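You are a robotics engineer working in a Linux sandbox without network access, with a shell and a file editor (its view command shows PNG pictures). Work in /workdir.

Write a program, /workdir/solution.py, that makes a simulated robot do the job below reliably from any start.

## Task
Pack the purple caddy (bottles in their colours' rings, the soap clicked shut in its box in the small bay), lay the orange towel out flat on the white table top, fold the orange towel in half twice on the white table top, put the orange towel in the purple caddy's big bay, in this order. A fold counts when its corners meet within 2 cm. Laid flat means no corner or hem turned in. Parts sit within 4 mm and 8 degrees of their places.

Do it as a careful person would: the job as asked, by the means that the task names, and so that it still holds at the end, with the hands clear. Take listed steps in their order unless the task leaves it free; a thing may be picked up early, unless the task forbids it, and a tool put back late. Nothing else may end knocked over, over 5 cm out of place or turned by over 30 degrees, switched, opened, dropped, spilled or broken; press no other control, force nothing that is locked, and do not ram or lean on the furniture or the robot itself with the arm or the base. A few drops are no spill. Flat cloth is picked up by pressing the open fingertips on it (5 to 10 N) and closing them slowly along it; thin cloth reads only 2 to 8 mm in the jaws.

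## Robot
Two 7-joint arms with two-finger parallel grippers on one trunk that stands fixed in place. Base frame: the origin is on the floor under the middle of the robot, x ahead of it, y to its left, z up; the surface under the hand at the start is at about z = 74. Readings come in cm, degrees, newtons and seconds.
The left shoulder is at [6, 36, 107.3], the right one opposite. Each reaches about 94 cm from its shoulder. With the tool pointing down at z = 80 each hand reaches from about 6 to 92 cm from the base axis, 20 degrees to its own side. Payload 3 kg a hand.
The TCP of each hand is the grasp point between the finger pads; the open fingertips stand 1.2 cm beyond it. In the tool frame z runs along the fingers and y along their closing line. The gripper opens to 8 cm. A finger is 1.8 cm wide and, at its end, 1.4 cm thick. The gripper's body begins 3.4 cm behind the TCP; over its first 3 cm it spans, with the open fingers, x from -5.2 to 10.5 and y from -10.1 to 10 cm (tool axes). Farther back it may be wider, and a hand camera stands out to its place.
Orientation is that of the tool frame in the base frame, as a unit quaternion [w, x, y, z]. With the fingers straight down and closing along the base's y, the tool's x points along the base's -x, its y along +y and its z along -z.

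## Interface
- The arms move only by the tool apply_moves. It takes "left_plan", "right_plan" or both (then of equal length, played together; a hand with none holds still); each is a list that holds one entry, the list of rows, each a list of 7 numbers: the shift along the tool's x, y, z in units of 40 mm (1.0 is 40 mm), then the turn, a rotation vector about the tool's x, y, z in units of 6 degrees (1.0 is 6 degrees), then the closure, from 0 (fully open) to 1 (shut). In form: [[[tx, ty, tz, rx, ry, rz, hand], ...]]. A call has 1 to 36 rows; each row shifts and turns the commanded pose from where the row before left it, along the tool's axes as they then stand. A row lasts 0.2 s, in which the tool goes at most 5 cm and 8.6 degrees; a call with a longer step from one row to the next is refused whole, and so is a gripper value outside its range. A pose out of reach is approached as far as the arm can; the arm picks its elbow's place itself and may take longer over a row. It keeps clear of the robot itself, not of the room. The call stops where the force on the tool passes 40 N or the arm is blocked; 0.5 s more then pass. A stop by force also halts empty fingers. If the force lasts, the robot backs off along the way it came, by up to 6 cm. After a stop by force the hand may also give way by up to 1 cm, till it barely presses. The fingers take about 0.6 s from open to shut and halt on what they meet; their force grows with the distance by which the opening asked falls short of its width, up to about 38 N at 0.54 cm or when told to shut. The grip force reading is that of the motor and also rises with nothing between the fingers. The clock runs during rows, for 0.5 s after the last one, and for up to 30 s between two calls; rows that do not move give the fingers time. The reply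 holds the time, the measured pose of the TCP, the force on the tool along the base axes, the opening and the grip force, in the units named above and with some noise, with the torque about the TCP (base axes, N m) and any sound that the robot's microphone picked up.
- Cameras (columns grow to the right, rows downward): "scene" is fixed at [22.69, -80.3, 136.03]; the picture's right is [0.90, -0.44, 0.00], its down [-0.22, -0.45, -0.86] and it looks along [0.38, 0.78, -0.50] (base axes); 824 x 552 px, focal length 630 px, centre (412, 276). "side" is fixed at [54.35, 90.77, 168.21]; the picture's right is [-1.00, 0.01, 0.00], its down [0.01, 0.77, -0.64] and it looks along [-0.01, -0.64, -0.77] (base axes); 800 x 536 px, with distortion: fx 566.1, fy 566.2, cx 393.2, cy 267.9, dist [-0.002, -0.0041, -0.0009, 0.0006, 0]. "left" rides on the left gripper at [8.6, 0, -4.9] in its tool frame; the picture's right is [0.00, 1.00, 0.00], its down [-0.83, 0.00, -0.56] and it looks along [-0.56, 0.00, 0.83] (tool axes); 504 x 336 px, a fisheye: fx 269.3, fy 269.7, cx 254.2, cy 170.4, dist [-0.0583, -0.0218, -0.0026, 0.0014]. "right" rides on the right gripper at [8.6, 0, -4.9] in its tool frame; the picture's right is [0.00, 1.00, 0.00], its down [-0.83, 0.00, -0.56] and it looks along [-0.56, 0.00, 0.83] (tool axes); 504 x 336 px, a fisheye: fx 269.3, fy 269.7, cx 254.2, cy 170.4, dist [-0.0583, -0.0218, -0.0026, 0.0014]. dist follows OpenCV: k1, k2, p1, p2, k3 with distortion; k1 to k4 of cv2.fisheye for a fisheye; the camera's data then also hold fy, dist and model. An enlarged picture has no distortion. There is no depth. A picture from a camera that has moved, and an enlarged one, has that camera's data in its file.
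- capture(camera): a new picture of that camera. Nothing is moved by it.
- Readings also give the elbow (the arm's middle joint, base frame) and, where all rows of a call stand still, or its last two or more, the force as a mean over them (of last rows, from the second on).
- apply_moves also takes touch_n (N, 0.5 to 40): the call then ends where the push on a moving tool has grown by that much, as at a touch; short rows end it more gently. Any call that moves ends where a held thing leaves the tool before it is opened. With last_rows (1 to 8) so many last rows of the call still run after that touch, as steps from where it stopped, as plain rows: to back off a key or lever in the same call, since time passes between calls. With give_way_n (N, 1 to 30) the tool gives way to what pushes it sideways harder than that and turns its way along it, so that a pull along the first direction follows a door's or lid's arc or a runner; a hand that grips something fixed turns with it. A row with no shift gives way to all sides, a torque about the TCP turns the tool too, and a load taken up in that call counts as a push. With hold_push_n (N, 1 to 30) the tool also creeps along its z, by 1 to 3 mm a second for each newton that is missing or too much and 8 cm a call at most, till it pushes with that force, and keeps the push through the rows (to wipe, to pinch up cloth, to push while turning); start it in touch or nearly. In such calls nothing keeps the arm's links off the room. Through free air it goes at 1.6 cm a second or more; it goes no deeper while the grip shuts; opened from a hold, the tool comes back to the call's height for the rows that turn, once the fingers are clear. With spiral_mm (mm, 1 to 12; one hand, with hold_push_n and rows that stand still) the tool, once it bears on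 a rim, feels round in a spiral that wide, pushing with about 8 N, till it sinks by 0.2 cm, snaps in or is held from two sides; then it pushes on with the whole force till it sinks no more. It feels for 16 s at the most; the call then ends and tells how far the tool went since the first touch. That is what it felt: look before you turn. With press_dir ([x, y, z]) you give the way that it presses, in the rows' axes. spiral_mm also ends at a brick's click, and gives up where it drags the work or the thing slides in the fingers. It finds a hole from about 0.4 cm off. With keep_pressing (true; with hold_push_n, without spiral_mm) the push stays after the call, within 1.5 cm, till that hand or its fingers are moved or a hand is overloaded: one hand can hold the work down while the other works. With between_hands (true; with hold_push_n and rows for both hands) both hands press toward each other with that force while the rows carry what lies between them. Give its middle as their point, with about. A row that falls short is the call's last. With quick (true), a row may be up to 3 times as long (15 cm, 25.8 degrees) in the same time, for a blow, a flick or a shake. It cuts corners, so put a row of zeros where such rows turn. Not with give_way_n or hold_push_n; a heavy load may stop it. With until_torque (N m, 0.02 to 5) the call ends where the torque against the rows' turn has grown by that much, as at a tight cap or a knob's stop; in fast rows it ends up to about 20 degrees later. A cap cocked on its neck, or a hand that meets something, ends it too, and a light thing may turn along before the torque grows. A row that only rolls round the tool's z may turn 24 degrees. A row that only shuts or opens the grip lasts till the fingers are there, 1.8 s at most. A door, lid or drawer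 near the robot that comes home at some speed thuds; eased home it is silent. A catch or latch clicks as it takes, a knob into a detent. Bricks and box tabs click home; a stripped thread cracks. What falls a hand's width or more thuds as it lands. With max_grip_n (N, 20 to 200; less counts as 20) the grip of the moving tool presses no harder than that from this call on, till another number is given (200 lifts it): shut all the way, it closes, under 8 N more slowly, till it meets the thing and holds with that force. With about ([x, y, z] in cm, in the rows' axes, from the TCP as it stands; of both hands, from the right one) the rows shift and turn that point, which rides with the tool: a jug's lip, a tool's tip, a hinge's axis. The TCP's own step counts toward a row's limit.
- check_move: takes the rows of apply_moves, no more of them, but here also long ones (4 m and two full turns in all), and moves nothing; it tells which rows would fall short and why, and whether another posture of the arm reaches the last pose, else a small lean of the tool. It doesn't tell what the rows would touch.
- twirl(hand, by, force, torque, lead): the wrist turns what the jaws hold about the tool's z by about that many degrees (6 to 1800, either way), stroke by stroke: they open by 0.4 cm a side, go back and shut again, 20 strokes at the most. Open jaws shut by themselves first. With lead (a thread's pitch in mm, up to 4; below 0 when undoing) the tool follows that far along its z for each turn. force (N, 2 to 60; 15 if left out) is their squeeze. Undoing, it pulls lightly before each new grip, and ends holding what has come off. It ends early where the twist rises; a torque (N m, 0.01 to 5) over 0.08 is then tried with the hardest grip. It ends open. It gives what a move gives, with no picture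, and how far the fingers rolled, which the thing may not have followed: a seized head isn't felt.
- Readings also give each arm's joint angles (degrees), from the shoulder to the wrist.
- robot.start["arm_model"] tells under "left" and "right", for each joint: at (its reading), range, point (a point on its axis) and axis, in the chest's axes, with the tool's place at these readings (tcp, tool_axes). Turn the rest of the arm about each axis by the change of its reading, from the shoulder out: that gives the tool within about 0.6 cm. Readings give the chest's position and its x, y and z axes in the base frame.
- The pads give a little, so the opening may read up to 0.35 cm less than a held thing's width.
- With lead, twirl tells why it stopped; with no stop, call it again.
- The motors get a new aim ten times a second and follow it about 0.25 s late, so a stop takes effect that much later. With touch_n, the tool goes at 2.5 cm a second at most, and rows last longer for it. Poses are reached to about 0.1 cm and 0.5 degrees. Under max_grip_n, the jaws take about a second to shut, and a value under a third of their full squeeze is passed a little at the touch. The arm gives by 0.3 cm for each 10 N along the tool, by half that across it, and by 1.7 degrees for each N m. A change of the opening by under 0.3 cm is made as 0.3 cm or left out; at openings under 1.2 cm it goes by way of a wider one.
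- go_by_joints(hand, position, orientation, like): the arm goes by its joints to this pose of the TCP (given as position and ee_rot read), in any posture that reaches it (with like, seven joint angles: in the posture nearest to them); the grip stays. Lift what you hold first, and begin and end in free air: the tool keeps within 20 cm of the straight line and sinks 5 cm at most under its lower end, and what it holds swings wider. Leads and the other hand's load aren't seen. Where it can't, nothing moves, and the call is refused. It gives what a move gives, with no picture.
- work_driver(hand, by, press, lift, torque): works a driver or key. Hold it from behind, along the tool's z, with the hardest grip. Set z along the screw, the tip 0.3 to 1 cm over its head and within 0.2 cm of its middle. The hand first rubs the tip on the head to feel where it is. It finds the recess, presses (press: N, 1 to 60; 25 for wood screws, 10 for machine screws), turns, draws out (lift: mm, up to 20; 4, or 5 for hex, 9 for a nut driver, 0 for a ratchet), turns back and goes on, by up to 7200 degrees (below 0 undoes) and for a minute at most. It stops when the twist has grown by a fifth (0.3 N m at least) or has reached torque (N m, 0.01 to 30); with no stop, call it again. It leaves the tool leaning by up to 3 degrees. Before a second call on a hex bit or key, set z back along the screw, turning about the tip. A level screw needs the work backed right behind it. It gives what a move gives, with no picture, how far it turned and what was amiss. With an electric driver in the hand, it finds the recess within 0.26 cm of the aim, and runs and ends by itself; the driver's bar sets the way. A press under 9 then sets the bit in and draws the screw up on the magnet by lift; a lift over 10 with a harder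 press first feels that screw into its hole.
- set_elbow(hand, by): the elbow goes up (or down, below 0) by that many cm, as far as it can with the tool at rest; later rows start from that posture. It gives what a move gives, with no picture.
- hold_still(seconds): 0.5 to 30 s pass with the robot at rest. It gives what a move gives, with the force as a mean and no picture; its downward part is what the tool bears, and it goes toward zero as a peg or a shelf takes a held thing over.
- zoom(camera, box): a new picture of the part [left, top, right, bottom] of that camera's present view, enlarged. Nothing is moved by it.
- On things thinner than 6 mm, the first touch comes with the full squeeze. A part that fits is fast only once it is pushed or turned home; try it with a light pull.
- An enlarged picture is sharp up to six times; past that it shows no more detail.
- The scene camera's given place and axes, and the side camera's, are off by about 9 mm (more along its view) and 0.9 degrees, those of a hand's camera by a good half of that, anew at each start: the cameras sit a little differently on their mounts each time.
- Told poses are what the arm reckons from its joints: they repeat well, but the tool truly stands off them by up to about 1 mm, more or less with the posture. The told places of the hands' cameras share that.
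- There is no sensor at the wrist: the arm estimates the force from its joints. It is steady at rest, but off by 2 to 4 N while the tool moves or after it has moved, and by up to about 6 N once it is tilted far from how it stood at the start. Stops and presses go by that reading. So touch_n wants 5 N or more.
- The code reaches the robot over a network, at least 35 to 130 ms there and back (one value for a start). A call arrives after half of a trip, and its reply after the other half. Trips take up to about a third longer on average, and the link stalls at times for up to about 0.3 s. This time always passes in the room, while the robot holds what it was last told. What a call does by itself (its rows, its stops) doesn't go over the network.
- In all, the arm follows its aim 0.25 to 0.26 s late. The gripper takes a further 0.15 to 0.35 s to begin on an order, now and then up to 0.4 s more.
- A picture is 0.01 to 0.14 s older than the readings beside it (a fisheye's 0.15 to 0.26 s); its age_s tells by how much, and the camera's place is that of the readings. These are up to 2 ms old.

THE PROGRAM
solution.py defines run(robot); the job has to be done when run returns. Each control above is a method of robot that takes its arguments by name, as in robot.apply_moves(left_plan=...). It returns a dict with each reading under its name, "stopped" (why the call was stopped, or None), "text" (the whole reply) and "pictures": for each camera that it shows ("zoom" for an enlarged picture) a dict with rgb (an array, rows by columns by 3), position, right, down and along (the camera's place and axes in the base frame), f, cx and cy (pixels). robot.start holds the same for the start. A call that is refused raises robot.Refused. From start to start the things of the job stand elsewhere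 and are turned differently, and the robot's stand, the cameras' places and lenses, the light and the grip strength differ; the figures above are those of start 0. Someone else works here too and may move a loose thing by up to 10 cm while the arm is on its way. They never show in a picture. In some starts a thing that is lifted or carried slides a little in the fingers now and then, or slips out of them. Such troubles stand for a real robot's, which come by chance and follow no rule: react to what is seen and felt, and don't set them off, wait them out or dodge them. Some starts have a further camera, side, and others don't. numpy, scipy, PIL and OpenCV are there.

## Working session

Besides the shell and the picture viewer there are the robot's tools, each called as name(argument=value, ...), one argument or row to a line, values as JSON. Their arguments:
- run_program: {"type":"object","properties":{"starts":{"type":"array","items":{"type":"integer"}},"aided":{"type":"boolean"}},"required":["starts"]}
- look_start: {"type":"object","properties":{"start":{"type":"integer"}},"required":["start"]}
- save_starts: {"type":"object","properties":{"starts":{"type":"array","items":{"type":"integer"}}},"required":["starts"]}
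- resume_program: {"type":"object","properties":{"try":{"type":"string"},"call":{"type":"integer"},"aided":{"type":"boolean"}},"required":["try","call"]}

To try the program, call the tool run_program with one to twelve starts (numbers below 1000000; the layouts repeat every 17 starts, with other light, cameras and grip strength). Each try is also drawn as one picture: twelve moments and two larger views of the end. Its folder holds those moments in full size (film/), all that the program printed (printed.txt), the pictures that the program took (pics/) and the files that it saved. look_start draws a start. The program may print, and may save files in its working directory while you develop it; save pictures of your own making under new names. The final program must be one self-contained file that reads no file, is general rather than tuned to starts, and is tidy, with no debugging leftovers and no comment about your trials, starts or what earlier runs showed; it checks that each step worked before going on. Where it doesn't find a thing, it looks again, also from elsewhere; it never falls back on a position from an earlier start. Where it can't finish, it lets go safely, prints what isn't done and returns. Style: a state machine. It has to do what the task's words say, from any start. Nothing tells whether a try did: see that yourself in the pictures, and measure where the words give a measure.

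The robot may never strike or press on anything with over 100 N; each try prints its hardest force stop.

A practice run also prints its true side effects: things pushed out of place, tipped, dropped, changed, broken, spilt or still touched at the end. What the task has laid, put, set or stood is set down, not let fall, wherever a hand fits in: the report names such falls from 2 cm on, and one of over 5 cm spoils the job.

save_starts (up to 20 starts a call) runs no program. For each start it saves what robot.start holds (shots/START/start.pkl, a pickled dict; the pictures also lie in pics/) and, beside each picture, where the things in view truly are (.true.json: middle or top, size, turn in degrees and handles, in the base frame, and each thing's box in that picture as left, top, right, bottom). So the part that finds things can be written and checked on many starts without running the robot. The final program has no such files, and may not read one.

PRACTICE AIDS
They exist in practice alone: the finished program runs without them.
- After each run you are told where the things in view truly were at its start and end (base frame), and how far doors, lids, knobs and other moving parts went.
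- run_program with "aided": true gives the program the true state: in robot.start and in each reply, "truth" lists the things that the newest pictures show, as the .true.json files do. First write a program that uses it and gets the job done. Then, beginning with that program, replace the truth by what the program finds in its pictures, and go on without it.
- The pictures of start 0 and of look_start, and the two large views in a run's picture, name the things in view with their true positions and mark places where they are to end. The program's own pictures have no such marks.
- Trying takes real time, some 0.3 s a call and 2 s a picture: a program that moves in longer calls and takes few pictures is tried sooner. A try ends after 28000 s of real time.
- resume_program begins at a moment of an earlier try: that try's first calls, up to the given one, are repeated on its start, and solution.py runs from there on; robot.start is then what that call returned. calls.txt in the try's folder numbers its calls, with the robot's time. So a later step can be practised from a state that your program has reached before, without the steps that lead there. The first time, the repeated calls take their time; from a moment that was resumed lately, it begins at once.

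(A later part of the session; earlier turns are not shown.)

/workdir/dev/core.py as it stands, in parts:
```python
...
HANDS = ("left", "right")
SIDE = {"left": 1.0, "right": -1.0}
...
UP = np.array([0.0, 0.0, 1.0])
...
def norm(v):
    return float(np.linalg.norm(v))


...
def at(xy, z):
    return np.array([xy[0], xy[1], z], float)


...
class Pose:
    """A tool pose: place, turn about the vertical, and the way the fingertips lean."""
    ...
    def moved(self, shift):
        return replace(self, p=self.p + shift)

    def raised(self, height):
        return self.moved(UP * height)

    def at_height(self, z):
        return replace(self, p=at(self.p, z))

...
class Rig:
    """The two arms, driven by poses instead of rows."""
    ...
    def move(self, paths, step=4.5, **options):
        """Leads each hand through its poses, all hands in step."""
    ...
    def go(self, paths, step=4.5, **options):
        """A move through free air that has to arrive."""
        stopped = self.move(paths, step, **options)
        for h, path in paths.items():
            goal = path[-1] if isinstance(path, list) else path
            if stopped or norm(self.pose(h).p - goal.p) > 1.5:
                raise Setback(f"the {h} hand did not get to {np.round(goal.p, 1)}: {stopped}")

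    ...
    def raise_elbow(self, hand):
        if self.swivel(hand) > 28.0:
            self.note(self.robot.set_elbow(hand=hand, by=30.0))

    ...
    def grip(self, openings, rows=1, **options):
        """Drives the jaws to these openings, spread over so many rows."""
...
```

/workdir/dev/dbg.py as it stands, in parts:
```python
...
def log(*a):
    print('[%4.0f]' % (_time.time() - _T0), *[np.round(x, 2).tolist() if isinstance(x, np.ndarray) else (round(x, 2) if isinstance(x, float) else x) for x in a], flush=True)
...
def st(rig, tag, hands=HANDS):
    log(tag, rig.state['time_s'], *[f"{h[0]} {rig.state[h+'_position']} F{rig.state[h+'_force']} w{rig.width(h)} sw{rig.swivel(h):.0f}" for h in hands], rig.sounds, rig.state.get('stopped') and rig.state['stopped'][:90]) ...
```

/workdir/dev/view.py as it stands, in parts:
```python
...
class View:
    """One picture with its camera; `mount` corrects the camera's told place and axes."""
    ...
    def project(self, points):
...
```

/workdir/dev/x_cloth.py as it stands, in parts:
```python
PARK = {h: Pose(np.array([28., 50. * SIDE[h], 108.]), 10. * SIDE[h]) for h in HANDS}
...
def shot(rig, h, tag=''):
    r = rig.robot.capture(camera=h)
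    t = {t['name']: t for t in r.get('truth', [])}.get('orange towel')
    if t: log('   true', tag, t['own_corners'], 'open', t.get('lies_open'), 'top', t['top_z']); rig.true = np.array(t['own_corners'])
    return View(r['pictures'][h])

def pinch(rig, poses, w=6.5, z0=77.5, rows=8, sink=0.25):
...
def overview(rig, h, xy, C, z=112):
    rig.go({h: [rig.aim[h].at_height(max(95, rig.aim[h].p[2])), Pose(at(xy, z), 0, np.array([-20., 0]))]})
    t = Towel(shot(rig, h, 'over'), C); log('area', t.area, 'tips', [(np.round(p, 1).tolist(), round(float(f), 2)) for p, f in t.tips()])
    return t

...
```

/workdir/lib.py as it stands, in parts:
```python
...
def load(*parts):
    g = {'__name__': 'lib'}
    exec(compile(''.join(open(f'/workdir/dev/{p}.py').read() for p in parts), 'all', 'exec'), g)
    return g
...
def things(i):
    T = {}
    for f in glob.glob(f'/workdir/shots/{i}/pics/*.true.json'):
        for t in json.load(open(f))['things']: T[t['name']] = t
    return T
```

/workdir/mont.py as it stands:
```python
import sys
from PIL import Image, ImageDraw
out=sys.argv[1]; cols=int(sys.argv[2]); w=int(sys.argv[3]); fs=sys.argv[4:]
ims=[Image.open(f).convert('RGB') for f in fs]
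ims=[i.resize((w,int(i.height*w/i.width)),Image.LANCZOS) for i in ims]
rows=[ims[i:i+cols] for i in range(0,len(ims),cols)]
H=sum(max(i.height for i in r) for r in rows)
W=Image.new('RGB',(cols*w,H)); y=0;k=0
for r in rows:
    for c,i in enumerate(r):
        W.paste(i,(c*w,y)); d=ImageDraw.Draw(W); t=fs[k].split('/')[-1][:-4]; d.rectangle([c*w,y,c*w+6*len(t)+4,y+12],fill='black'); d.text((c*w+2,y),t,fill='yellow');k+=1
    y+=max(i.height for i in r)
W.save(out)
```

```bash
cd /workdir; cat dev/view.py dev/dbg.py dev/x_cloth.py; cat lib.py summ.py; ls runs; nproc
```

```text
# ---------------------------------------------------------------- pictures

class View:
    """One picture with its camera; `mount` corrects the camera's told place and axes."""

    def __init__(self, picture, white=None, mount=np.zeros(6)):
        self.rgb = picture["rgb"]
        self.focal = np.array([picture["f"], picture.get("fy", picture["f"])], float)
        self.centre = np.array([picture["cx"], picture["cy"]], float)
        self.fisheye = np.array(picture["dist"][:4]) if picture.get("model") == "fisheye" else None
        axes = np.array([picture["right"], picture["down"], picture["along"]], float).T
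        self.told = np.array(picture["position"], float), Rotation.from_matrix(axes).as_matrix()
        self.remount(mount)
        self.white = self.find_white() if white is None else white

    def remount(self, mount):
        self.p = self.told[0] + self.told[1] @ mount[:3]
        self.R = self.told[1] @ turn(mount[3:])

    def bend(self, angle):
        return angle * (1 + sum(k * angle ** (2 * i + 2) for i, k in enumerate(self.fisheye)))

    def project(self, points):
        local = (np.asarray(points, float) - self.p) @ self.R
        if self.fisheye is None:
            return local[..., :2] / np.maximum(local[..., 2:], 1e-3) * self.focal + self.centre
        radius = np.maximum(np.linalg.norm(local[..., :2], axis=-1, keepdims=True), 1e-9)
        angle = np.arctan2(radius, local[..., 2:])
        bent = np.where(angle < 1.2, self.bend(angle), 10.0)
        return local[..., :2] / radius * bent * self.focal + self.centre

    def local_rays(self, pixels):
        flat = (np.asarray(pixels, float) - self.centre) / self.focal
        radius = np.maximum(np.linalg.norm(flat, axis=-1, keepdims=True), 1e-9)
        if self.fisheye is None:
            angle = np.arctan(radius)
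        else:
            angles = np.linspace(0.0, 1.2, 400)
            angle = np.interp(radius, self.bend(angles), angles)
        return np.concatenate([flat / radius * np.sin(angle), np.cos(angle)], axis=-1)

    def rays(self, pixels):
        return self.local_rays(pixels) @ self.R.T

    def on_level(self, pixels, z):
        """Where the rays through these pixels meet the level z."""
        rays = self.rays(pixels)
        return self.p + rays * (z - self.p[2]) / np.minimum(rays[..., 2:], -1e-3)

    def inside(self, pixels, margin=2.0):
        height, width = self.rgb.shape[:2]
        ok = ((pixels > margin) & (pixels < [width - 1 - margin, height - 1 - margin])).all(axis=-1)
        if self.fisheye is not None:
            ok &= np.linalg.norm(pixels - self.centre, axis=-1) < 0.93 * self.focal[0] - margin
        return ok

    def sample(self, image, points):
        """The image's values at these points of the room (a grid), and which of them it shows."""
        pixels = self.project(points)
        values = cv2.remap(image.astype(np.float32), pixels.astype(np.float32), None, cv2.INTER_LINEAR)
        return values, self.inside(pixels)

    def find_white(self):
        """The tint of the picture's bright greys, which are mostly the table."""
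        pixels = cv2.blur(self.rgb, (5, 5))[::3, ::3].reshape(-1, 3).astype(float)
        top = pixels.max(axis=1)
        grey = pixels[(np.ptp(pixels, axis=1) < 0.22 * top) & (top < 250) & (top > 40)]
        if len(grey) < 50:
            return np.ones(3)
        grey = grey[grey.sum(axis=1) >= np.median(grey.sum(axis=1))]
        return np.median(grey / grey.mean(axis=1, keepdims=True), axis=0)

    def colours(self, blur=0.8):
        """Hue, saturation and brightness, with the table's tint taken out."""
        rgb = cv2.GaussianBlur(self.rgb.astype(np.float32), (0, 0), blur) / self.white.astype(np.float32)
        return cv2.split(cv2.cvtColor(rgb, cv2.COLOR_RGB2HSV))

    def mask(self, colour, blur=0.8):
        hue, saturation, brightness = self.colours(blur)
        middle, spread, least = COLOURS[colour]
        return (abs(wrap(hue - middle)) < spread) & (saturation > least) & (brightness > 18)


# colour: middle hue, spread of hue, least saturation
COLOURS = {"orange": (27, 11, 0.36), "pink": (341, 14, 0.16), "yellow": (49, 10, 0.24),
           "purple": (257, 25, 0.16), "green": (170, 22, 0.28), "red": (3, 11, 0.42)}


class Chart:
    """A top view of the level z between two corners, as a grid of cells."""

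    def __init__(self, low, high, z, cell=0.2):
        self.low, self.cell = np.array(low, float), cell
        x, y = np.meshgrid(np.arange(low[0], high[0], cell), np.arange(low[1], high[1], cell), indexing="ij")
        self.points = np.stack([x, y, np.full_like(x, z)], axis=-1)
        self.xy = self.points[..., :2]

    def disc(self, radius):
        size = 2 * int(round(radius / self.cell)) + 1
        return cv2.getStructuringElement(cv2.MORPH_ELLIPSE, (size, size))

    def contour(self, mask):
        contours, _ = cv2.findContours(mask.astype(np.uint8), cv2.RETR_EXTERNAL, cv2.CHAIN_APPROX_NONE)
        return max(contours, key=len)[:, 0, ::-1] * self.cell + self.low


def largest_part(mask):
    labels, count = ndimage.label(mask)
    return labels == 1 + np.argmax(np.bincount(labels.ravel(), minlength=2)[1:]) if count else mask

# ---- development helpers
import time as _time, pickle as _pickle
_T0 = _time.time()
def log(*a):
    print('[%4.0f]' % (_time.time() - _T0), *[np.round(x, 2).tolist() if isinstance(x, np.ndarray) else (round(x, 2) if isinstance(x, float) else x) for x in a], flush=True)
def truth(rig, cam='scene'):
    r = rig.robot.capture(camera=cam)
    return {t['name']: t for t in r.get('truth', [])}
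def st(rig, tag, hands=HANDS):
    log(tag, rig.state['time_s'], *[f"{h[0]} {rig.state[h+'_position']} F{rig.state[h+'_force']} w{rig.width(h)} sw{rig.swivel(h):.0f}" for h in hands], rig.sounds, rig.state.get('stopped') and rig.state['stopped'][:90]); rig.sounds = ''

PARK = {h: Pose(np.array([28., 50. * SIDE[h], 108.]), 10. * SIDE[h]) for h in HANDS}
def corners(rig, tag='', cam='scene'):
    t = truth(rig, cam).get('orange towel')
    if t is None:
        t = truth(rig, 'side').get('orange towel')
    if t is None: log(tag, 'no truth'); return None
    log(tag, t['own_corners'], 'open', t.get('lies_open'), 'top', t['top_z'], {k: v for k, v in t.items() if k not in ('own_corners', 'lies_open', 'top_z', 'name', 'corners', 'centre')})
    return np.array(t['own_corners'])

def shot(rig, h, tag=''):
    r = rig.robot.capture(camera=h)
    t = {t['name']: t for t in r.get('truth', [])}.get('orange towel')
    if t: log('   true', tag, t['own_corners'], 'open', t.get('lies_open'), 'top', t['top_z']); rig.true = np.array(t['own_corners'])
    return View(r['pictures'][h])

def pinch(rig, poses, w=6.5, z0=77.5, rows=8, sink=0.25):
    for h in poses: rig.opening[h] = w
    rig.go({h: [q.at_height(max(82, min(rig.aim[h].p[2], 90))), q.at_height(z0)] for h, q in poses.items()})
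    for h, q in poses.items():
        rig.move({h: q.at_height(75.35)}, 0.35, touch_n=7)
    st(rig, 'down', poses)
    plans = {}
    for h in poses:
        plans[h] = [[0, 0, sink / 4 if i == 0 else 0.002, 0, 0, 0, float(1 - x / 8)] for i, x in enumerate(np.linspace(w, 0, rows + 1))]+ [[0.] * 6 + [1.]]
    s = rig.play(plans)
    for h in poses: rig.opening[h] = 0.; rig.aim[h] = rig.aim[h].raised(-sink - 0.008 * rows)
    if s: st(rig, 'stop', poses); rig.grip({h: 0. for h in poses})
    st(rig, 'pinched', poses)

def flip(hand, p, yaw, lean=np.zeros(2), pref=0):
    return max([Pose(np.array(p, float), yaw + f, lean) for f in (0, 180)], key=lambda q: -abs(wrap(q.yaw - pref)))

class Towel:
    def __init__(s, view, C):
        s.chart = ch = Chart(C + [-27, 11.7], C + [45, 82], 74.5)
        m, ok = view.sample(view.mask('orange'), ch.points)
        m = cv2.morphologyEx(((m > 0.5) & ok).astype(np.uint8), cv2.MORPH_OPEN, ch.disc(0.3))
        big = largest_part(cv2.morphologyEx(np.pad(m, 20), cv2.MORPH_CLOSE, ch.disc(2.6))[20:-20, 20:-20] > 0)
        s.mask = ndimage.binary_fill_holes(big)
        s.edge = ch.contour(s.mask); s.pts = ch.xy[s.mask]; s.area = len(s.pts) * 0.04
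    def inward(s, p, r=5.0):
        near = s.pts[np.linalg.norm(s.pts - p, axis=1) < r]
        return unit(near.mean(0) - p), len(near) * 0.04 / (np.pi * r * r)
    def extreme(s, d):
        return s.edge[np.argmax(s.edge @ d)]
    def tips(s, r=4.0):
        fill = ndimage.convolve(s.mask.astype(float), s.chart.disc(r) / s.chart.disc(r).sum(), mode='constant')
        ij = np.round((s.edge - s.chart.low) / 0.2).astype(int); f = fill[ij[:, 0], ij[:, 1]]
        out = []
        for k in np.argsort(f):
            if f[k] < 0.42 and all(norm(s.edge[k] - q) > 5 for q, _ in out): out.append((s.edge[k], f[k]))
        return out

def overview(rig, h, xy, C, z=112):
    rig.go({h: [rig.aim[h].at_height(max(95, rig.aim[h].p[2])), Pose(at(xy, z), 0, np.array([-20., 0]))]})
    t = Towel(shot(rig, h, 'over'), C); log('area', t.area, 'tips', [(np.round(p, 1).tolist(), round(float(f), 2)) for p, f in t.tips()])
    return t

def grab_tip(rig, h, t, p, C, depth=4.0):
    d, _ = t.inward(p)
    g = flip(h, at(p + d * depth, 90), heading(d), pref=-60 * SIDE[h])
    if reach_margin(h, g) < 0: g = replace(g, yaw=g.yaw + 180)
    rig.go({h: [rig.aim[h].at_height(max(rig.aim[h].p[2], 92)), g]})
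    t = Towel(shot(rig, h, 'close'), C)
    p2 = min(t.tips(), key=lambda q: norm(q[0] - p))[0]
    d, f = t.inward(p2); log('tip', p, p2, d, f)
    pinch(rig, {h: flip(h, at(p2 + d * depth, 76), heading(d), pref=g.yaw)})
    shot(rig, h, 'pinched')

def watch(rig, h, p):
    s = SIDE[h]
    return Pose(np.array([36., p[1] + 42 * s, 100]), -75. * s, direction(-75. * s) * 40)

def two(rig, x, z, mid, gap, step=3, yaw=-90, **k):
    xs = np.atleast_1d(x); zs = np.atleast_1d(z)
    return rig.move({h: [Pose(np.array([a, mid + SIDE[h] * gap / 2, b], float), yaw * SIDE[h]) for a, b in zip(xs, zs)] for h in HANDS}, step, **k)
import json, glob, pickle, numpy as np
from PIL import Image
def load(*parts):
    g = {'__name__': 'lib'}
    exec(compile(''.join(open(f'/workdir/dev/{p}.py').read() for p in parts), 'all', 'exec'), g)
    return g
def pic(path):
    p = json.load(open(path[:-4] + '.json')); p['rgb'] = np.array(Image.open(path).convert('RGB')); return p
def things(i):
    T = {}
    for f in glob.glob(f'/workdir/shots/{i}/pics/*.true.json'):
        for t in json.load(open(f))['things']: T[t['name']] = t
    return T
import pickle,json,glob,sys,numpy as np
for i in map(int,sys.argv[1:]):
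    s=pickle.load(open(f'shots/{i}/start.pkl','rb'))
    print('==',i,s['left_position'],s['right_position'],s['chest position'],s['chest axes'][0],list(s['pictures']), s['pictures']['scene']['position'], s['pictures']['scene']['f'],s['pictures']['scene']['rgb'].shape,s['pictures']['left']['f'],s['pictures']['left'].get('model'),s['pictures']['left']['rgb'].shape)
    T={}
    for f in glob.glob(f'shots/{i}/pics/*.true.json'):
        for t in json.load(open(f))['things']: T[t['name']]=t
    for n,t in sorted(T.items()):
        t=dict(t); t.pop('box',None); t.pop('name'); t.pop('corners',None)
        print('  ',n,*[f'{k}={v}' for k,v in t.items()])
002_start0
003_start0
004_start0
004_start1
005_start0
006_start0
007_start0
008_start0
009_start0
010_start0
011_start0
012_start0
2
```

```bash
cd /workdir; cat solution.py | sed -n '/^def two/,$p'; cat dev/x_pack.py; cat runs/012_start0/printed.txt | tail -20; ls runs/012_start0 runs/012_start0/pics
```

```text
def two(rig, x, z, mid, gap, step=3, yaw=-90, **k):
    xs = np.atleast_1d(x); zs = np.atleast_1d(z)
    return rig.move({h: [Pose(np.array([a, mid + SIDE[h] * gap / 2, b], float), yaw * SIDE[h]) for a, b in zip(xs, zs)] for h in HANDS}, step, **k)

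def run(robot):
    rig = Rig(robot); C = np.array([58., -20.])
    rig.opening = {h: 0. for h in HANDS}
    rig.go({'left': Pose(np.array([60., 40, 95]), -30), 'right': Pose(np.array([60., -5, 95]), 40)})
    rig.raise_elbow('left'); rig.raise_elbow('right')
    P = {'left': leaned_out('left', [77., 37.5, 76], -30), 'right': leaned_out('right', [74.5, 3, 76], 40, 3)}
    log(P)
    rig.go({h: [P[h].at_height(85), P[h].at_height(78)] for h in HANDS})
    for h in HANDS: rig.move({h: P[h].at_height(75.4)}, 0.35, touch_n=7)
    st(rig, 'down')
    rig.move({h: rig.aim[h].raised(-0.1) for h in HANDS}); st(rig, 'press')
    rig.move({'left': rig.aim['left'].moved([0, 4.5, 0]), 'right': rig.aim['right'].moved([1.5, -4.5, 0])}, 0.6); st(rig, 'slid')
    rig.go({h: [rig.aim[h].raised(10), PARK[h] if h == 'right' else rig.aim[h].raised(20)] for h in HANDS})
    t = overview(rig, 'left', [66, 22], C)
    v = shot(rig, 'left'); hh, ss, bb = v.colours()
    ch = Chart([60, -6], [61, 50], 74.5, 1.0)
    rgb, _ = v.sample(v.rgb / v.white, ch.points); print(np.round(100 * (rgb[0, :, 0] - rgb[0, :, 2]) / rgb[0].mean(1)).astype(int).tolist())

PARK = {h: Pose(np.array([28., 58. * SIDE[h], 108.]), 30. * SIDE[h]) for h in HANDS}
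def best(hand, pairs, yaws):
    """pairs: list of (p, yaw) ; the same flip for all"""
    c = []
    for flip in yaws:
        for pitch in (0, 10, 20, 30, -10, -20, -30):
            ps = [Pose(np.array(p, float), y + flip, direction(y + flip) * pitch) for p, y in pairs]
            c.append((min(min(reach_margin(hand, q), reach_margin(hand, q.at_height(97)), 4) for q in ps) - abs(pitch) * 0.05 - abs(wrist_roll(hand, ps[0])[0]) * 0.001, ps))
    return max(c, key=lambda t: t[0])

def carry(rig, hand, g, d, pre, rel, high=97., touch=True):
    rig.opening[hand] = pre
    rig.go({hand: [rig.aim[hand].at_height(max(high, rig.aim[hand].p[2])), g.at_height(high), g.raised(3)], OTHER[hand]: [PARK[OTHER[hand]]] * 3})
    rig.go({hand: g}, 1.5)
    rig.grip({hand: 0.0}); st(rig, 'grip', [hand])
    rig.go({hand: [g.at_height(high), d.at_height(high), d.raised(3.5)]}); rig.settle(hand, d.raised(3.5)); st(rig, 'above', [hand])
    rig.robot.capture(camera=hand)
    rig.move({hand: d.raised(-0.3 if touch else 0)}, 0.4, touch_n=8); st(rig, 'down', [hand])
    rig.grip({hand: rel}); st(rig, 'rel', [hand])
    rig.go({hand: rig.aim[hand].at_height(high - 5)})
    rig.robot.capture(camera=hand)

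def pack(rig):
    T = {t['name']: t for t in rig.robot.start['truth']}
    C = np.array(T['bath caddy']['centre'])
    relay = [C[0] - 17, C[1] + 22]
    def transfer(p, yaw, z, q, qyaw, qz, flips, pre, rel, lock=False):
        opts = []
        for h in HANDS:
            for f in ((0, 180) if not lock else (0,)):
                for f2 in (0, 180) if lock else (0,):
                    m, ps = best(h, [(at(p, z), yaw + f2), (at(q, qz), qyaw + f)], flips if not lock else (0,))
                    opts.append((m, h, ps))
        m, h, ps = max(opts, key=lambda t: t[0])
        if m > 0: carry(rig, h, *ps, pre, rel); return
        m, ps = best('left', [(at(p, z), yaw), (at(relay, z), -90)], (0, 180)); log('relay', m)
        carry(rig, 'left', *ps, pre, rel)
        m, ps = max([best('right', [(at(relay, z), -90 + f), (at(q, qz), qyaw)], (0,) if lock else flips) for f in (0, 180)], key=lambda t: t[0])
        carry(rig, 'right', *ps, pre, rel)
    transfer(T['rinse bottle']['centre'], 0, 82.2, C + [-16.4, -8.0, 0], 0, 82.7, (0, 90, -90), 6.5, 5.0)
    transfer(T['shampoo bottle']['centre'], 0, 82.2, C + [-16.4, -2.1, 0], 90, 82.7, (0, 180), 6.5, 5.0)
    s, b, l = T['soap bar'], T['soap box'], T['soap box lid']
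    m, ps = max([best('left', [(at(s['centre'], 77.2), s['yaw'] + f), (at(b['centre'], 79.0), b['yaw'])], (0, 180)) for f in (0, 180)], key=lambda t: t[0])
    carry(rig, 'left', *ps, 5.5, 5.0, 90., touch=False)
    m, ps = max([best('left', [(at(l['centre'], 76.2), l['yaw'] + f), (at(b['centre'], 77.4), b['yaw'])], (0, 180)) for f in (0, 180)], key=lambda t: t[0])
    carry(rig, 'left', *ps, 7.5, 7.0, 90.)
    t = truth(rig, 'left'); log(t.get('soap box lid'), t.get('soap box'), t.get('soap bar'))
    rig.opening['left'] = 1.0
    rig.go({'left': ps[1].at_height(82)})
    rig.move({'left': ps[1].at_height(78)}, 0.2, touch_n=30); st(rig, 'press', ['left']); print(rig.state['text'])
    rig.go({'left': ps[1].at_height(88)})
    t = truth(rig, 'left'); log(t.get('soap box lid'), t.get('soap box'), t.get('soap bar'))
    transfer(b['centre'], b['yaw'], 78.0, C + [-16.4, 6.2, 0], -90, 78.5, (0,), 7.5, 7.0, lock=True)
    rig.go({h: PARK[h] for h in HANDS})
    t = truth(rig); log(t)

def run(robot):
    rig = Rig(robot)
    pack(rig)
[  70] {'left': Pose(p=array([77. , 37.5, 76. ]), yaw=-30, lean=array([0., 0.])), 'right': Pose(p=array([74.5,  3. , 76. ]), yaw=40, lean=array([13.03534159,  7.42158134]))}
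[  80] down 366.4 l [77.03, 37.56, 75.72] F[-0.2, 0.3, 2.6] w0.0 sw14 r [74.38, 3.16, 75.86] F[0.8, 0.0, 1.1] w0.0 sw42  stopped in row 8 (right hand): the force on the tool changed by as much as was asked; the 
[  82] press 367.2 l [77.03, 37.56, 75.67] F[-0.6, 0.6, 4.3] w0.0 sw14 r [74.34, 3.17, 75.82] F[2.1, -0.3, 4.2] w0.0 sw42  None
[  86] slid 369.4 l [77.07, 41.93, 75.67] F[0.9, -4.0, 3.9] w0.0 sw14 r [75.64, -1.11, 75.81] F[-0.7, 5.5, 3.4] w0.0 sw41  None
[  92]    true over [[51.3, -1.6, 74.3], [78.5, -2.3, 75.0], [79.7, 42.8, 74.3], [52.0, 43.5, 74.3]] open 1.0 top 75.0
[  92] area 1213.44 tips [([51.6, 43.3], 0.28), ([50.6, 0.1], 0.29), ([79.0, 42.3], 0.3), ([78.0, -0.9], 0.31)]
[  93]    true  [[51.3, -1.6, 74.3], [78.5, -2.3, 75.0], [79.7, 42.8, 74.3], [52.0, 43.5, 74.3]] open 1.0 top 75.0
[-2, -1, -2, 3, 15, 19, 101, 112, 110, 111, 114, 114, 113, 110, 106, 23, 18, 65, 114, 110, 109, 109, 108, 113, 116, 112, 49, 20, 20, 122, 115, 112, 115, 111, 119, 113, 116, 112, 20, 17, 62, 117, 110, 110, 112, 115, 117, 118, 115, 62, 1, 1, -1, 0, 1, 0]
runs/012_start0:
calls.txt
film
film.png
pics
printed.txt
solution.py

runs/012_start0/pics:
237_left.json
237_left.png
249_left.json
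249_left.png
250_left.json
250_left.png
```

View /workdir/start0/pics/000_side.png

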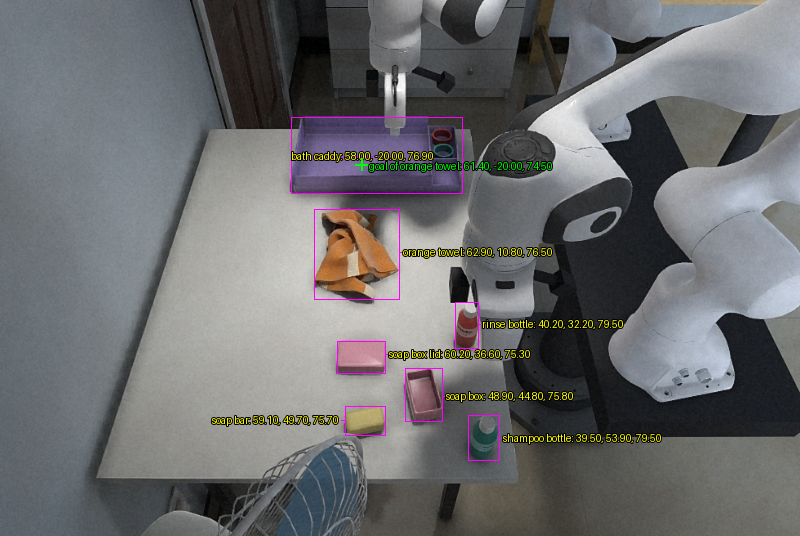

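```bash
cd /workdir; cat dev/core.py dev/view.py dev/dbg.py dev/x_cloth.py - > solution.py <<'EOF'

def run(robot):
    rig = Rig(robot); C = np.array([58., -20.])
    rig.opening = {h: 0. for h in HANDS}
    P = {'left': Pose(np.array([54.5, 40.5, 76]), -90), 'right': Pose(np.array([54., 1.5, 76]), 90, np.array([0., -12]))}
    rig.go({h: P[h].at_height(95) for h in HANDS})
    rig.raise_elbow('left'); rig.raise_elbow('right')
    rig.go({h: [P[h].at_height(85), P[h].at_height(78)] for h in HANDS})
    for h in HANDS: rig.move({h: P[h].at_height(75.4)}, 0.35, touch_n=7)
    st(rig, 'down')
    rig.move({h: rig.aim[h].raised(-0.1) for h in HANDS}); st(rig, 'press')
    rig.move({h: rig.aim[h].moved([-13, 5, 0]) for h in HANDS}, 1.0); st(rig, 'slid')
    rig.go({h: [rig.aim[h].raised(10), PARK[h] if h == 'right' else rig.aim[h].raised(20)] for h in HANDS})
    t = overview(rig, 'left', [58, 26], C)
EOF
```

```text
(no output)
```

resume_program(
  try="012_start0",
  call=203,
  aided=true,
)

```text
start 0: the program ran to its end; ended at 401 s after 10 calls; force stops 0; side effects: none; picture: runs/013_start0/film.png
truly, at the start (base frame, cm): soap box middle [48.9, 44.8, 75.8], turned 101.0 degrees; soap bar middle [59.1, 49.7, 75.7], turned 12.0 degrees; shampoo bottle middle [39.5, 53.9, 79.5], turned -143.0 degrees; rinse bottle middle [40.2, 32.2, 79.5], turned 154.0 degrees; soap box lid middle [60.2, 36.6, 75.3], turned 179.0 degrees; orange towel middle [62.9, 10.8, 76.5], its own corners [[58.4, 23.5, 75.6], [63.6, 11.7, 74.3], [70.8, -1.9, 74.3], [59.1, 18.1, 79.2]], 24% lying open; white table top top [68.5, 12.5, 74.0], turned -90.0 degrees; purple caddy's big bay top [61.4, -20.0, 74.5], turned -90.0 degrees; bath caddy middle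 [58.0, -20.0, 76.9], turned -90.0 degrees
truly, at the end (base frame, cm): soap box middle [41.4, -14.2, 76.3], turned 88.0 degrees; shampoo bottle middle [41.6, -22.3, 80.0], turned 125.0 degrees; rinse bottle middle [41.1, -28.5, 80.0], turned -29.0 degrees; soap box lid middle [41.5, -14.3, 79.0], turned 88.0 degrees; orange towel middle [52.9, 25.3, 74.3], its own corners [[38.4, 3.5, 74.3], [65.9, 2.4, 75.0], [66.8, 48.0, 74.3], [39.2, 48.4, 74.3]], 100% lying open; white table top top [68.5, 12.5, 74.0], turned -90.0 degrees; purple caddy's big bay top [61.3, -21.1, 74.5], turned -92.0 degrees
truly, parts that move: floor fan vanes turns from 0 (shut) to 180 (open) degrees: 0 at the start, 0 to 0 on the way, 0 at the end
[  42] down 389.6 l [54.41, 40.52, 75.71] F[0.9, 1.1, 1.9] w0.0 sw6 r [54.26, 1.33, 75.78] F[-0.5, -0.1, 3.4] w0.0 sw29  stopped in row 8 (right hand): the force on the tool changed by as much as was asked; the 
[  43] press 390.4 l [54.45, 40.54, 75.66] F[-0.3, 0.5, 4.4] w0.0 sw6 r [54.27, 1.33, 75.74] F[-1.2, -1.6, 4.9] w0.0 sw29  None
[  48] slid 393.9 l [41.48, 45.52, 75.7] F[2.4, -1.5, 2.0] w0.0 sw4 r [41.25, 6.35, 75.76] F[3.1, -1.7, 3.7] w0.0 sw26  None
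[  55]    true over [[38.4, 3.5, 74.3], [65.9, 2.4, 75.0], [66.8, 48.0, 74.3], [39.2, 48.4, 74.3]] open 1.0 top 75.0
[  56] area 1218.6 tips [([38.8, 47.9], 0.28), ([37.6, 5.3], 0.29), ([66.0, 47.5], 0.3), ([65.6, 3.9], 0.31)]
```

```bash
cd /workdir; tail -3 runs/013_start0/calls.txt; cat >> dev/x_cloth.py <<'EOF'

def peek(rig, cam, p, r=12, tag=''):
    v = View(rig.robot.start['pictures'][cam] if cam in rig.robot.start.get('pictures', {}) else rig.cams[cam]) if cam in ('scene', 'side') and False else rig.cams[cam]
    c = v.project(np.array(p, float)); s = r * v.focal[0] / norm(np.array(p) - v.p)
    H, W = v.rgb.shape[:2]
    box = [int(max(0, c[0] - s)), int(max(0, c[1] - s * .75)), int(min(W, c[0] + s)), int(min(H, c[1] + s * .75))]
    r = rig.robot.zoom(camera=cam, box=box)
    t = {t['name']: t for t in r.get('truth', [])}.get('orange towel')
    if t: log('   true', tag, t['own_corners'], 'open', t.get('lies_open'), 'top', t['top_z']); rig.true = np.array(t['own_corners'])

def cams(rig, *names):
    rig.cams = {n: View(rig.robot.capture(camera=n)['pictures'][n]) for n in names}
EOF
cat dev/core.py dev/view.py dev/dbg.py dev/x_cloth.py - > solution.py <<'EOF'

def run(robot):
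    rig = Rig(robot); C = np.array([58., -20.])
    cams(rig, 'side', 'scene')
    near = {'right': np.array([38.4, 3.5]), 'left': np.array([39.2, 48.4])}
    far = {'right': np.array([65.9, 2.4]), 'left': np.array([66.8, 48.0])}
    IN, E, W = 3.0, 2.5, 6.5
    G = {h: Pose(at(far[h] + [-E, -SIDE[h] * IN], 76), -90 * SIDE[h]) for h in HANDS}
    rig.go({h: G[h].at_height(95) for h in HANDS})
    for h in HANDS: rig.raise_elbow(h)
    pinch(rig, G, W)
    peek(rig, 'side', G['left'].p, 10, 'pinched'); shot(rig, 'left')
    L = E + W / 2
    a = {h: rig.aim[h].p for h in HANDS}
    b = {h: at(near[h] + [L, -SIDE[h] * IN], 77.2) for h in HANDS}
    def arc(h, s):
        p = a[h] + (b[h] - a[h]) * (1 - np.cos(np.pi * s)) / 2 + UP * 6.5 * np.sin(np.pi * s)
        return Pose(p, G[h].yaw, np.array([30. * s, 0]))
    rig.go({h: [arc(h, s) for s in np.linspace(0.1, 0.5, 5)] for h in HANDS}, 2); st(rig, 'mid')
    peek(rig, 'side', rig.aim['left'].p - [0, 0, 3], 16, 'mid')
    rig.go({h: [arc(h, s) for s in np.linspace(0.6, 1, 5)] for h in HANDS}, 2); st(rig, 'end')
    peek(rig, 'side', rig.aim['left'].p, 14, 'end'); shot(rig, 'left')
    rig.grip({h: 2.5 for h in HANDS})
    peek(rig, 'side', rig.aim['left'].p, 14, 'open')
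    rig.go({h: [rig.aim[h].moved([-4, 0, 1.5]), rig.aim[h].moved([-7, 0, 6])] for h in HANDS}, 1)
    peek(rig, 'side', b['left'], 14, 'away')
    rig.go({h: [rig.aim[h].raised(10), PARK[h] if h == 'right' else rig.aim[h].raised(20)] for h in HANDS})
    t = overview(rig, 'left', [54, 26], C)
    peek(rig, 'scene', b['right'], 14, 'away')
EOF
```

```text
211 397.9 s apply_moves
212 401.1 s apply_moves
213 401.3 s capture
```

resume_program(
  try="013_start0",
  call=213,
  aided=true,
)

```text
start 0: the program crashed; ended at 440 s after 21 calls; force stops 0; side effects: none; picture: runs/014_start0/film.png
truly, at the start (base frame, cm): soap box middle [48.9, 44.8, 75.8], turned 101.0 degrees; soap bar middle [59.1, 49.7, 75.7], turned 12.0 degrees; shampoo bottle middle [39.5, 53.9, 79.5], turned -143.0 degrees; rinse bottle middle [40.2, 32.2, 79.5], turned 154.0 degrees; soap box lid middle [60.2, 36.6, 75.3], turned 179.0 degrees; orange towel middle [62.9, 10.8, 76.5], its own corners [[58.4, 23.5, 75.6], [63.6, 11.7, 74.3], [70.8, -1.9, 74.3], [59.1, 18.1, 79.2]], 24% lying open; white table top top [68.5, 12.5, 74.0], turned -90.0 degrees; purple caddy's big bay top [61.4, -20.0, 74.5], turned -90.0 degrees; bath caddy middle [58.0, -20.0, 76.9], turned -90.0 degrees
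truly, at the end (base frame, cm): soap box middle [41.4, -14.2, 76.3], turned 88.0 degrees; shampoo bottle middle [41.6, -22.3, 80.0], turned 125.0 degrees; rinse bottle middle [41.1, -28.5, 80.0], turned -29.0 degrees; soap box lid middle [41.5, -14.3, 79.0], turned 88.0 degrees; orange towel middle [46.9, 25.5, 74.7], its own corners [[41.1, 2.7, 74.3], [39.4, 3.6, 75.8], [39.8, 47.9, 74.6], [41.9, 48.5, 74.3]], 51% lying open; white table top top [68.5, 12.5, 74.0], turned -90.0 degrees; purple caddy's big bay top [61.3, -21.1, 74.5], turned -92.0 degrees; bath caddy middle [57.9, -21.0, 76.9], turned -92.0 degrees
truly, parts that move: floor fan vanes turns from 0 (shut) to 180 (open) degrees: 0 at the start, 0 to 0 on the way, 0 at the end
[  37] down 414.4 l [64.27, 44.81, 75.59] F[0.3, -1.3, 1.0] w6.53 sw23 r [63.42, 5.26, 75.66] F[0.0, -0.2, 3.0] w6.53 sw20  stopped in row 7 (right hand): the force on the tool changed by as much as was asked; the 
[  48] stop 419.5 l [64.36, 44.84, 75.76] F[1.4, 0.1, 2.8] w1.43 sw23 r [63.35, 5.35, 75.67] F[-0.3, 0.6, 2.6] w1.55 sw20  stopped in row 7 (left hand): the held thing left the tool; the commanded pose is now the 
[  60] pinched 425.1 l [64.38, 44.84, 75.79] F[-0.5, 0.1, 4.9] w0.75 sw23 r [63.36, 5.35, 75.65] F[0.4, 1.3, 3.4] w1.18 sw21  None
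[  62]    true pinched [[41.0, 2.7, 74.3], [64.7, 2.8, 74.6], [65.9, 47.6, 75.1], [41.8, 48.5, 74.3]] open 0.9 top 76.3
[  63]    true  [[41.0, 2.7, 74.3], [64.7, 2.8, 74.6], [65.9, 47.6, 75.1], [41.8, 48.5, 74.3]] open 0.9 top 76.3
[  72] mid 428.9 l [54.73, 45.08, 83.24] F[0.0, -0.3, 0.4] w0.68 sw14 r [53.83, 5.98, 83.0] F[0.6, -0.8, -0.9] w1.15 sw11  None
[  73]    true mid [[41.0, 2.7, 74.3], [55.3, 3.6, 82.5], [55.6, 48.2, 82.9], [41.8, 48.5, 74.3]] open 0.59 top 83.7
[  82] end 433.1 l [44.97, 45.36, 77.26] F[-0.6, -1.6, 0.9] w0.68 sw63 r [44.16, 6.61, 77.47] F[0.8, -0.3, 0.7] w0.47 sw2  None
[  83]    true end [[41.1, 2.7, 74.3], [45.2, 4.1, 76.8], [45.8, 48.6, 77.1], [42.0, 48.5, 74.3]] open 0.48 top 78.2
[  85]    true  [[41.1, 2.7, 74.3], [45.2, 4.0, 76.8], [45.8, 48.5, 77.1], [42.0, 48.5, 74.3]] open 0.48 top 78.2
[  88]    true open [[41.0, 2.7, 74.3], [45.6, 4.9, 77.1], [42.6, 47.8, 79.3], [42.0, 48.5, 74.3]] open 0.48 top 79.3
[  93]    true away [[41.1, 2.7, 74.3], [39.4, 3.6, 75.8], [39.8, 47.9, 74.6], [41.9, 48.5, 74.3]] open 0.51 top 76.0
Traceback (most recent call last):
  File "solution.py", line 466, in run
    rig.go({h: [rig.aim[h].raised(10), PARK[h] if h == 'right' else rig.aim[h].raised(20)] for h in HANDS})
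    ~~~~~~^^^^^^^^^^^^^^^^^^^^^^^^^^^^^^^^^^^^^^^^^^^^^^^^^^^^^^^^^^^^^^^^^^^^^^^^^^^^^^^^^^^^^^^^^^^^^^^^^
  File "solution.py", line 193, in go
    raise Setback(f"the {h} hand did not get to {np.round(goal.p, 1)}: {stopped}")
<run_path>.Setback: the left hand did not get to [ 38.   45.4 103.2]: None
```

```bash
cd /workdir; ls runs/014_start0/pics/*.png; python mont.py /tmp/m.png 3 560 $(ls runs/014_start0/pics/*.png | tail -7)
```

```text
runs/014_start0/pics/264_left.png
runs/014_start0/pics/265_side.png
runs/014_start0/pics/266_scene.png
runs/014_start0/pics/275_zoom.png
runs/014_start0/pics/276_left.png
runs/014_start0/pics/278_zoom.png
runs/014_start0/pics/280_zoom.png
runs/014_start0/pics/281_left.png
runs/014_start0/pics/283_zoom.png
runs/014_start0/pics/285_zoom.png
```

View /tmp/m.png

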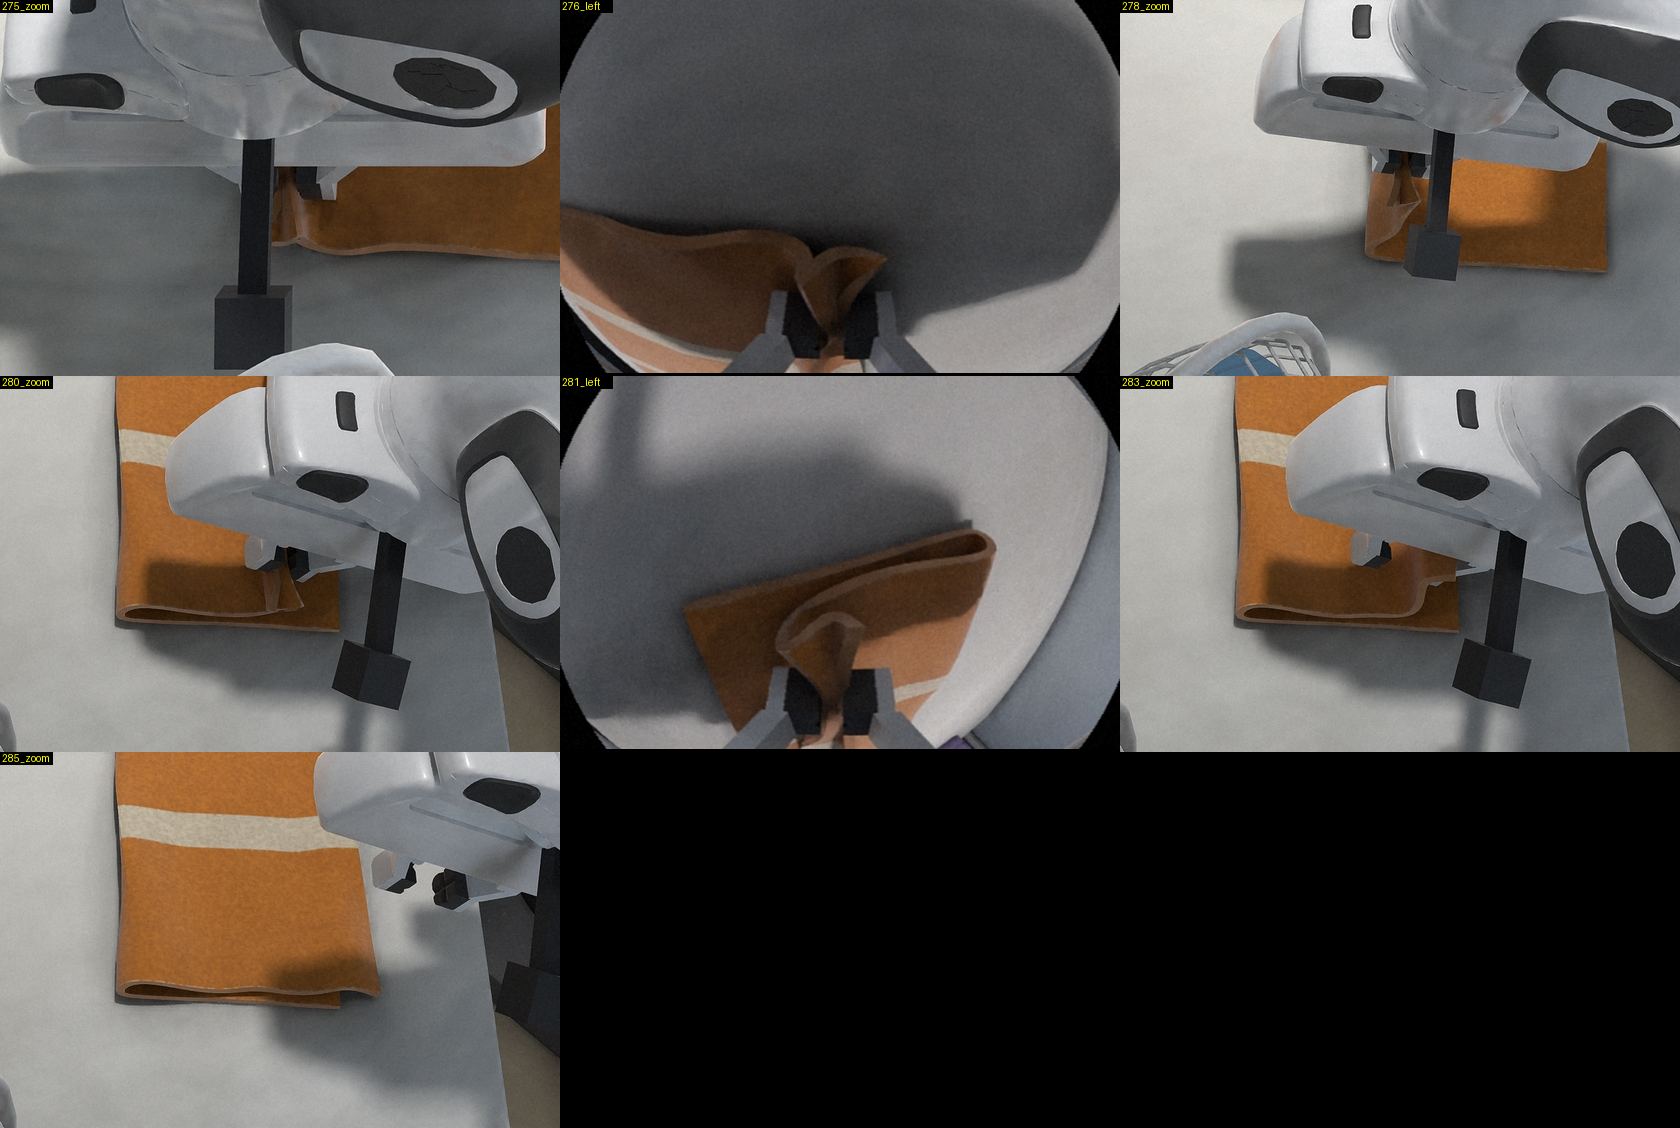

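```bash
cd /workdir; tail -3 runs/014_start0/calls.txt; python - <<'EOF'
import pickle,numpy as np
from lib import *
for i in range(17):
    T=things(i); c=T['bath caddy']['centre']; print(i,c[:2], T['orange towel']['centre'], T['orange towel'].get('lies_open'))
s=pickle.load(open('shots/0/start.pkl','rb'))
import pprint; pprint.pprint(s['arm_model'],width=200)
EOF
sed -i 's/w{rig.width(h)} sw{rig.swivel(h):.0f}"/w{rig.width(h)} sw{rig.swivel(h):.0f} J{np.round(rig.state[h+'"'"'_joint angles'"'"']).astype(int).tolist()}"/' dev/dbg.py; cat dev/dbg.py
```

```text
232 437.5 s apply_moves
233 437.6 s zoom
234 439.7 s apply_moves
0 [58.0, -20.0] [62.9, 10.8, 76.5] 0.24
1 [58.0, -40.0] [59.1, -8.5, 76.2] 0.26
2 [53.0, -35.0] [56.9, 0.7, 76.5] 0.23
3 [73.0, -45.0] [78.3, -13.0, 76.5] 0.23
4 [58.0, -40.0] [60.4, -3.1, 76.7] 0.22
5 [58.0, -40.0] [60.8, -7.5, 76.6] 0.21
6 [68.0, -30.0] [62.5, 0.9, 76.4] 0.24
7 [63.0, -25.0] [64.8, 7.5, 76.5] 0.23
8 [63.0, -35.0] [57.5, -3.5, 76.6] 0.23
9 [58.0, -25.0] [63.8, 10.4, 76.4] 0.24
10 [48.0, -50.0] [50.8, -20.5, 76.6] 0.22
11 [53.0, -35.0] [46.2, 0.0, 76.4] 0.24
12 [63.0, -35.0] [59.9, -3.5, 76.6] 0.23
13 [58.0, -40.0] [58.6, -9.2, 76.5] 0.22
14 [53.0, -30.0] [60.9, 5.6, 76.5] 0.23
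15 [48.0, -40.0] [46.7, -7.3, 76.3] 0.25
16 [53.0, -35.0] [47.7, -5.3, 76.5] 0.22
{'left': {'at': [-17.73, -29.09, 1.86, 153.46, 1.1, 55.63, -16.67],
          'axis': [[0.0, 0.0, -1.0], [-0.3046, 0.9525, 0.0], [0.4631, 0.1481, -0.8738], [-0.2775, 0.9606, 0.0157], [-0.7905, -0.2376, 0.5645], [-0.2879, 0.9577, -0.0001], [-0.0001, 0.0001, 1.0]],
          'point': [[6.0, 36.0, 0.0], [6.0, 36.0, 0.0], [-8.64, 31.32, 27.61], [-1.69, 33.26, 31.62], [33.17, 43.57, 16.75], [33.17, 43.57, 16.75], [41.6, 46.11, 6.05]],
          'range': [[-164.0, 164.0], [-99.0, 99.0], [-164.0, 164.0], [6.0, 174.0], [-164.0, 164.0], [-33.0, 179.0], [-209.0, 119.0]],
          'slides': [False, False, False, False, False, False, False],
          'tcp': [41.6, 46.11, -3.95],
          'tool_axes': [[-1.0, -0.0012, -0.0001], [-0.0012, 1.0, -0.0001], [0.0001, -0.0001, -1.0]]},
 'right': {'at': [31.8, 10.62, 5.14, 110.92, -1.14, 58.49, 37.39],
           'axis': [[0.0, 0.0, 1.0], [-0.5269, 0.8499, 0.0], [0.1567, 0.0971, 0.9829], [-0.5996, 0.8001, 0.0165], [0.6772, 0.5182, -0.5224], [-0.608, 0.7939, -0.0005], [0.0006, -0.0002, -1.0]],
           'point': [[6.0, -36.0, 0.0], [6.0, -36.0, 0.0], [10.95, -32.93, 31.06], [17.43, -28.05, 29.54], [46.95, -5.66, 16.52], [46.95, -5.66, 16.52], [53.94, -0.31, 5.82]],
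           'range': [[-164.0, 164.0], [-99.0, 99.0], [-164.0, 164.0], [6.0, 174.0], [-164.0, 164.0], [-33.0, 179.0], [-209.0, 119.0]],
           'slides': [False, False, False, False, False, False, False],
           'tcp': [53.95, -0.31, -4.18],
           'tool_axes': [[-1.0, -0.0009, -0.0006], [-0.0009, 1.0, -0.0002], [0.0006, -0.0002, -1.0]]}}

# ---- development helpers
import time as _time, pickle as _pickle
_T0 = _time.time()
def log(*a):
    print('[%4.0f]' % (_time.time() - _T0), *[np.round(x, 2).tolist() if isinstance(x, np.ndarray) else (round(x, 2) if isinstance(x, float) else x) for x in a], flush=True)
def truth(rig, cam='scene'):
    r = rig.robot.capture(camera=cam)
    return {t['name']: t for t in r.get('truth', [])}
def st(rig, tag, hands=HANDS):
    log(tag, rig.state['time_s'], *[f"{h[0]} {rig.state[h+'_position']} F{rig.state[h+'_force']} w{rig.width(h)} sw{rig.swivel(h):.0f} J{np.round(rig.state[h+'_joint angles']).astype(int).tolist()}" for h in hands], rig.sounds, rig.state.get('stopped') and rig.state['stopped'][:90]); rig.sounds = ''
```

```bash
cd /workdir; cat dev/core.py dev/view.py dev/dbg.py dev/x_cloth.py - > solution.py <<'EOF'

def run(robot):
    rig = Rig(robot); C = np.array([58., -20.])
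    cams(rig, 'side', 'scene')
    st(rig, 'start')
    rig.opening = {h: 0. for h in HANDS}
    P = {'left': Pose(np.array([44., 45, 76]), -90), 'right': Pose(np.array([43.5, 6.5, 76]), 90)}
    rig.go({h: P[h].at_height(92) for h in HANDS})
    rig.raise_elbow('left'); rig.raise_elbow('right')
    rig.go({h: [P[h].at_height(85), P[h].at_height(78.5)] for h in HANDS})
    for h in HANDS: rig.move({h: P[h].at_height(75.4)}, 0.2, touch_n=5)
    st(rig, 'down'); shot(rig, 'left')
    rig.move({'left': rig.aim['left'].moved([2.1, 0.3, 0]), 'right': rig.aim['right'].moved([1.7, -0.5, 0])}, 0.4); st(rig, 'slid'); shot(rig, 'left')
    rig.go({h: [rig.aim[h].raised(10), PARK[h] if h == 'right' else rig.aim[h].raised(20)] for h in HANDS})
    t = overview(rig, 'left', [54, 26], C)
    peek(rig, 'side', [48, 46, 75], 14, 'away')
    peek(rig, 'scene', [48, 4, 75], 14, 'away')
EOF
```

```text
(no output)
```

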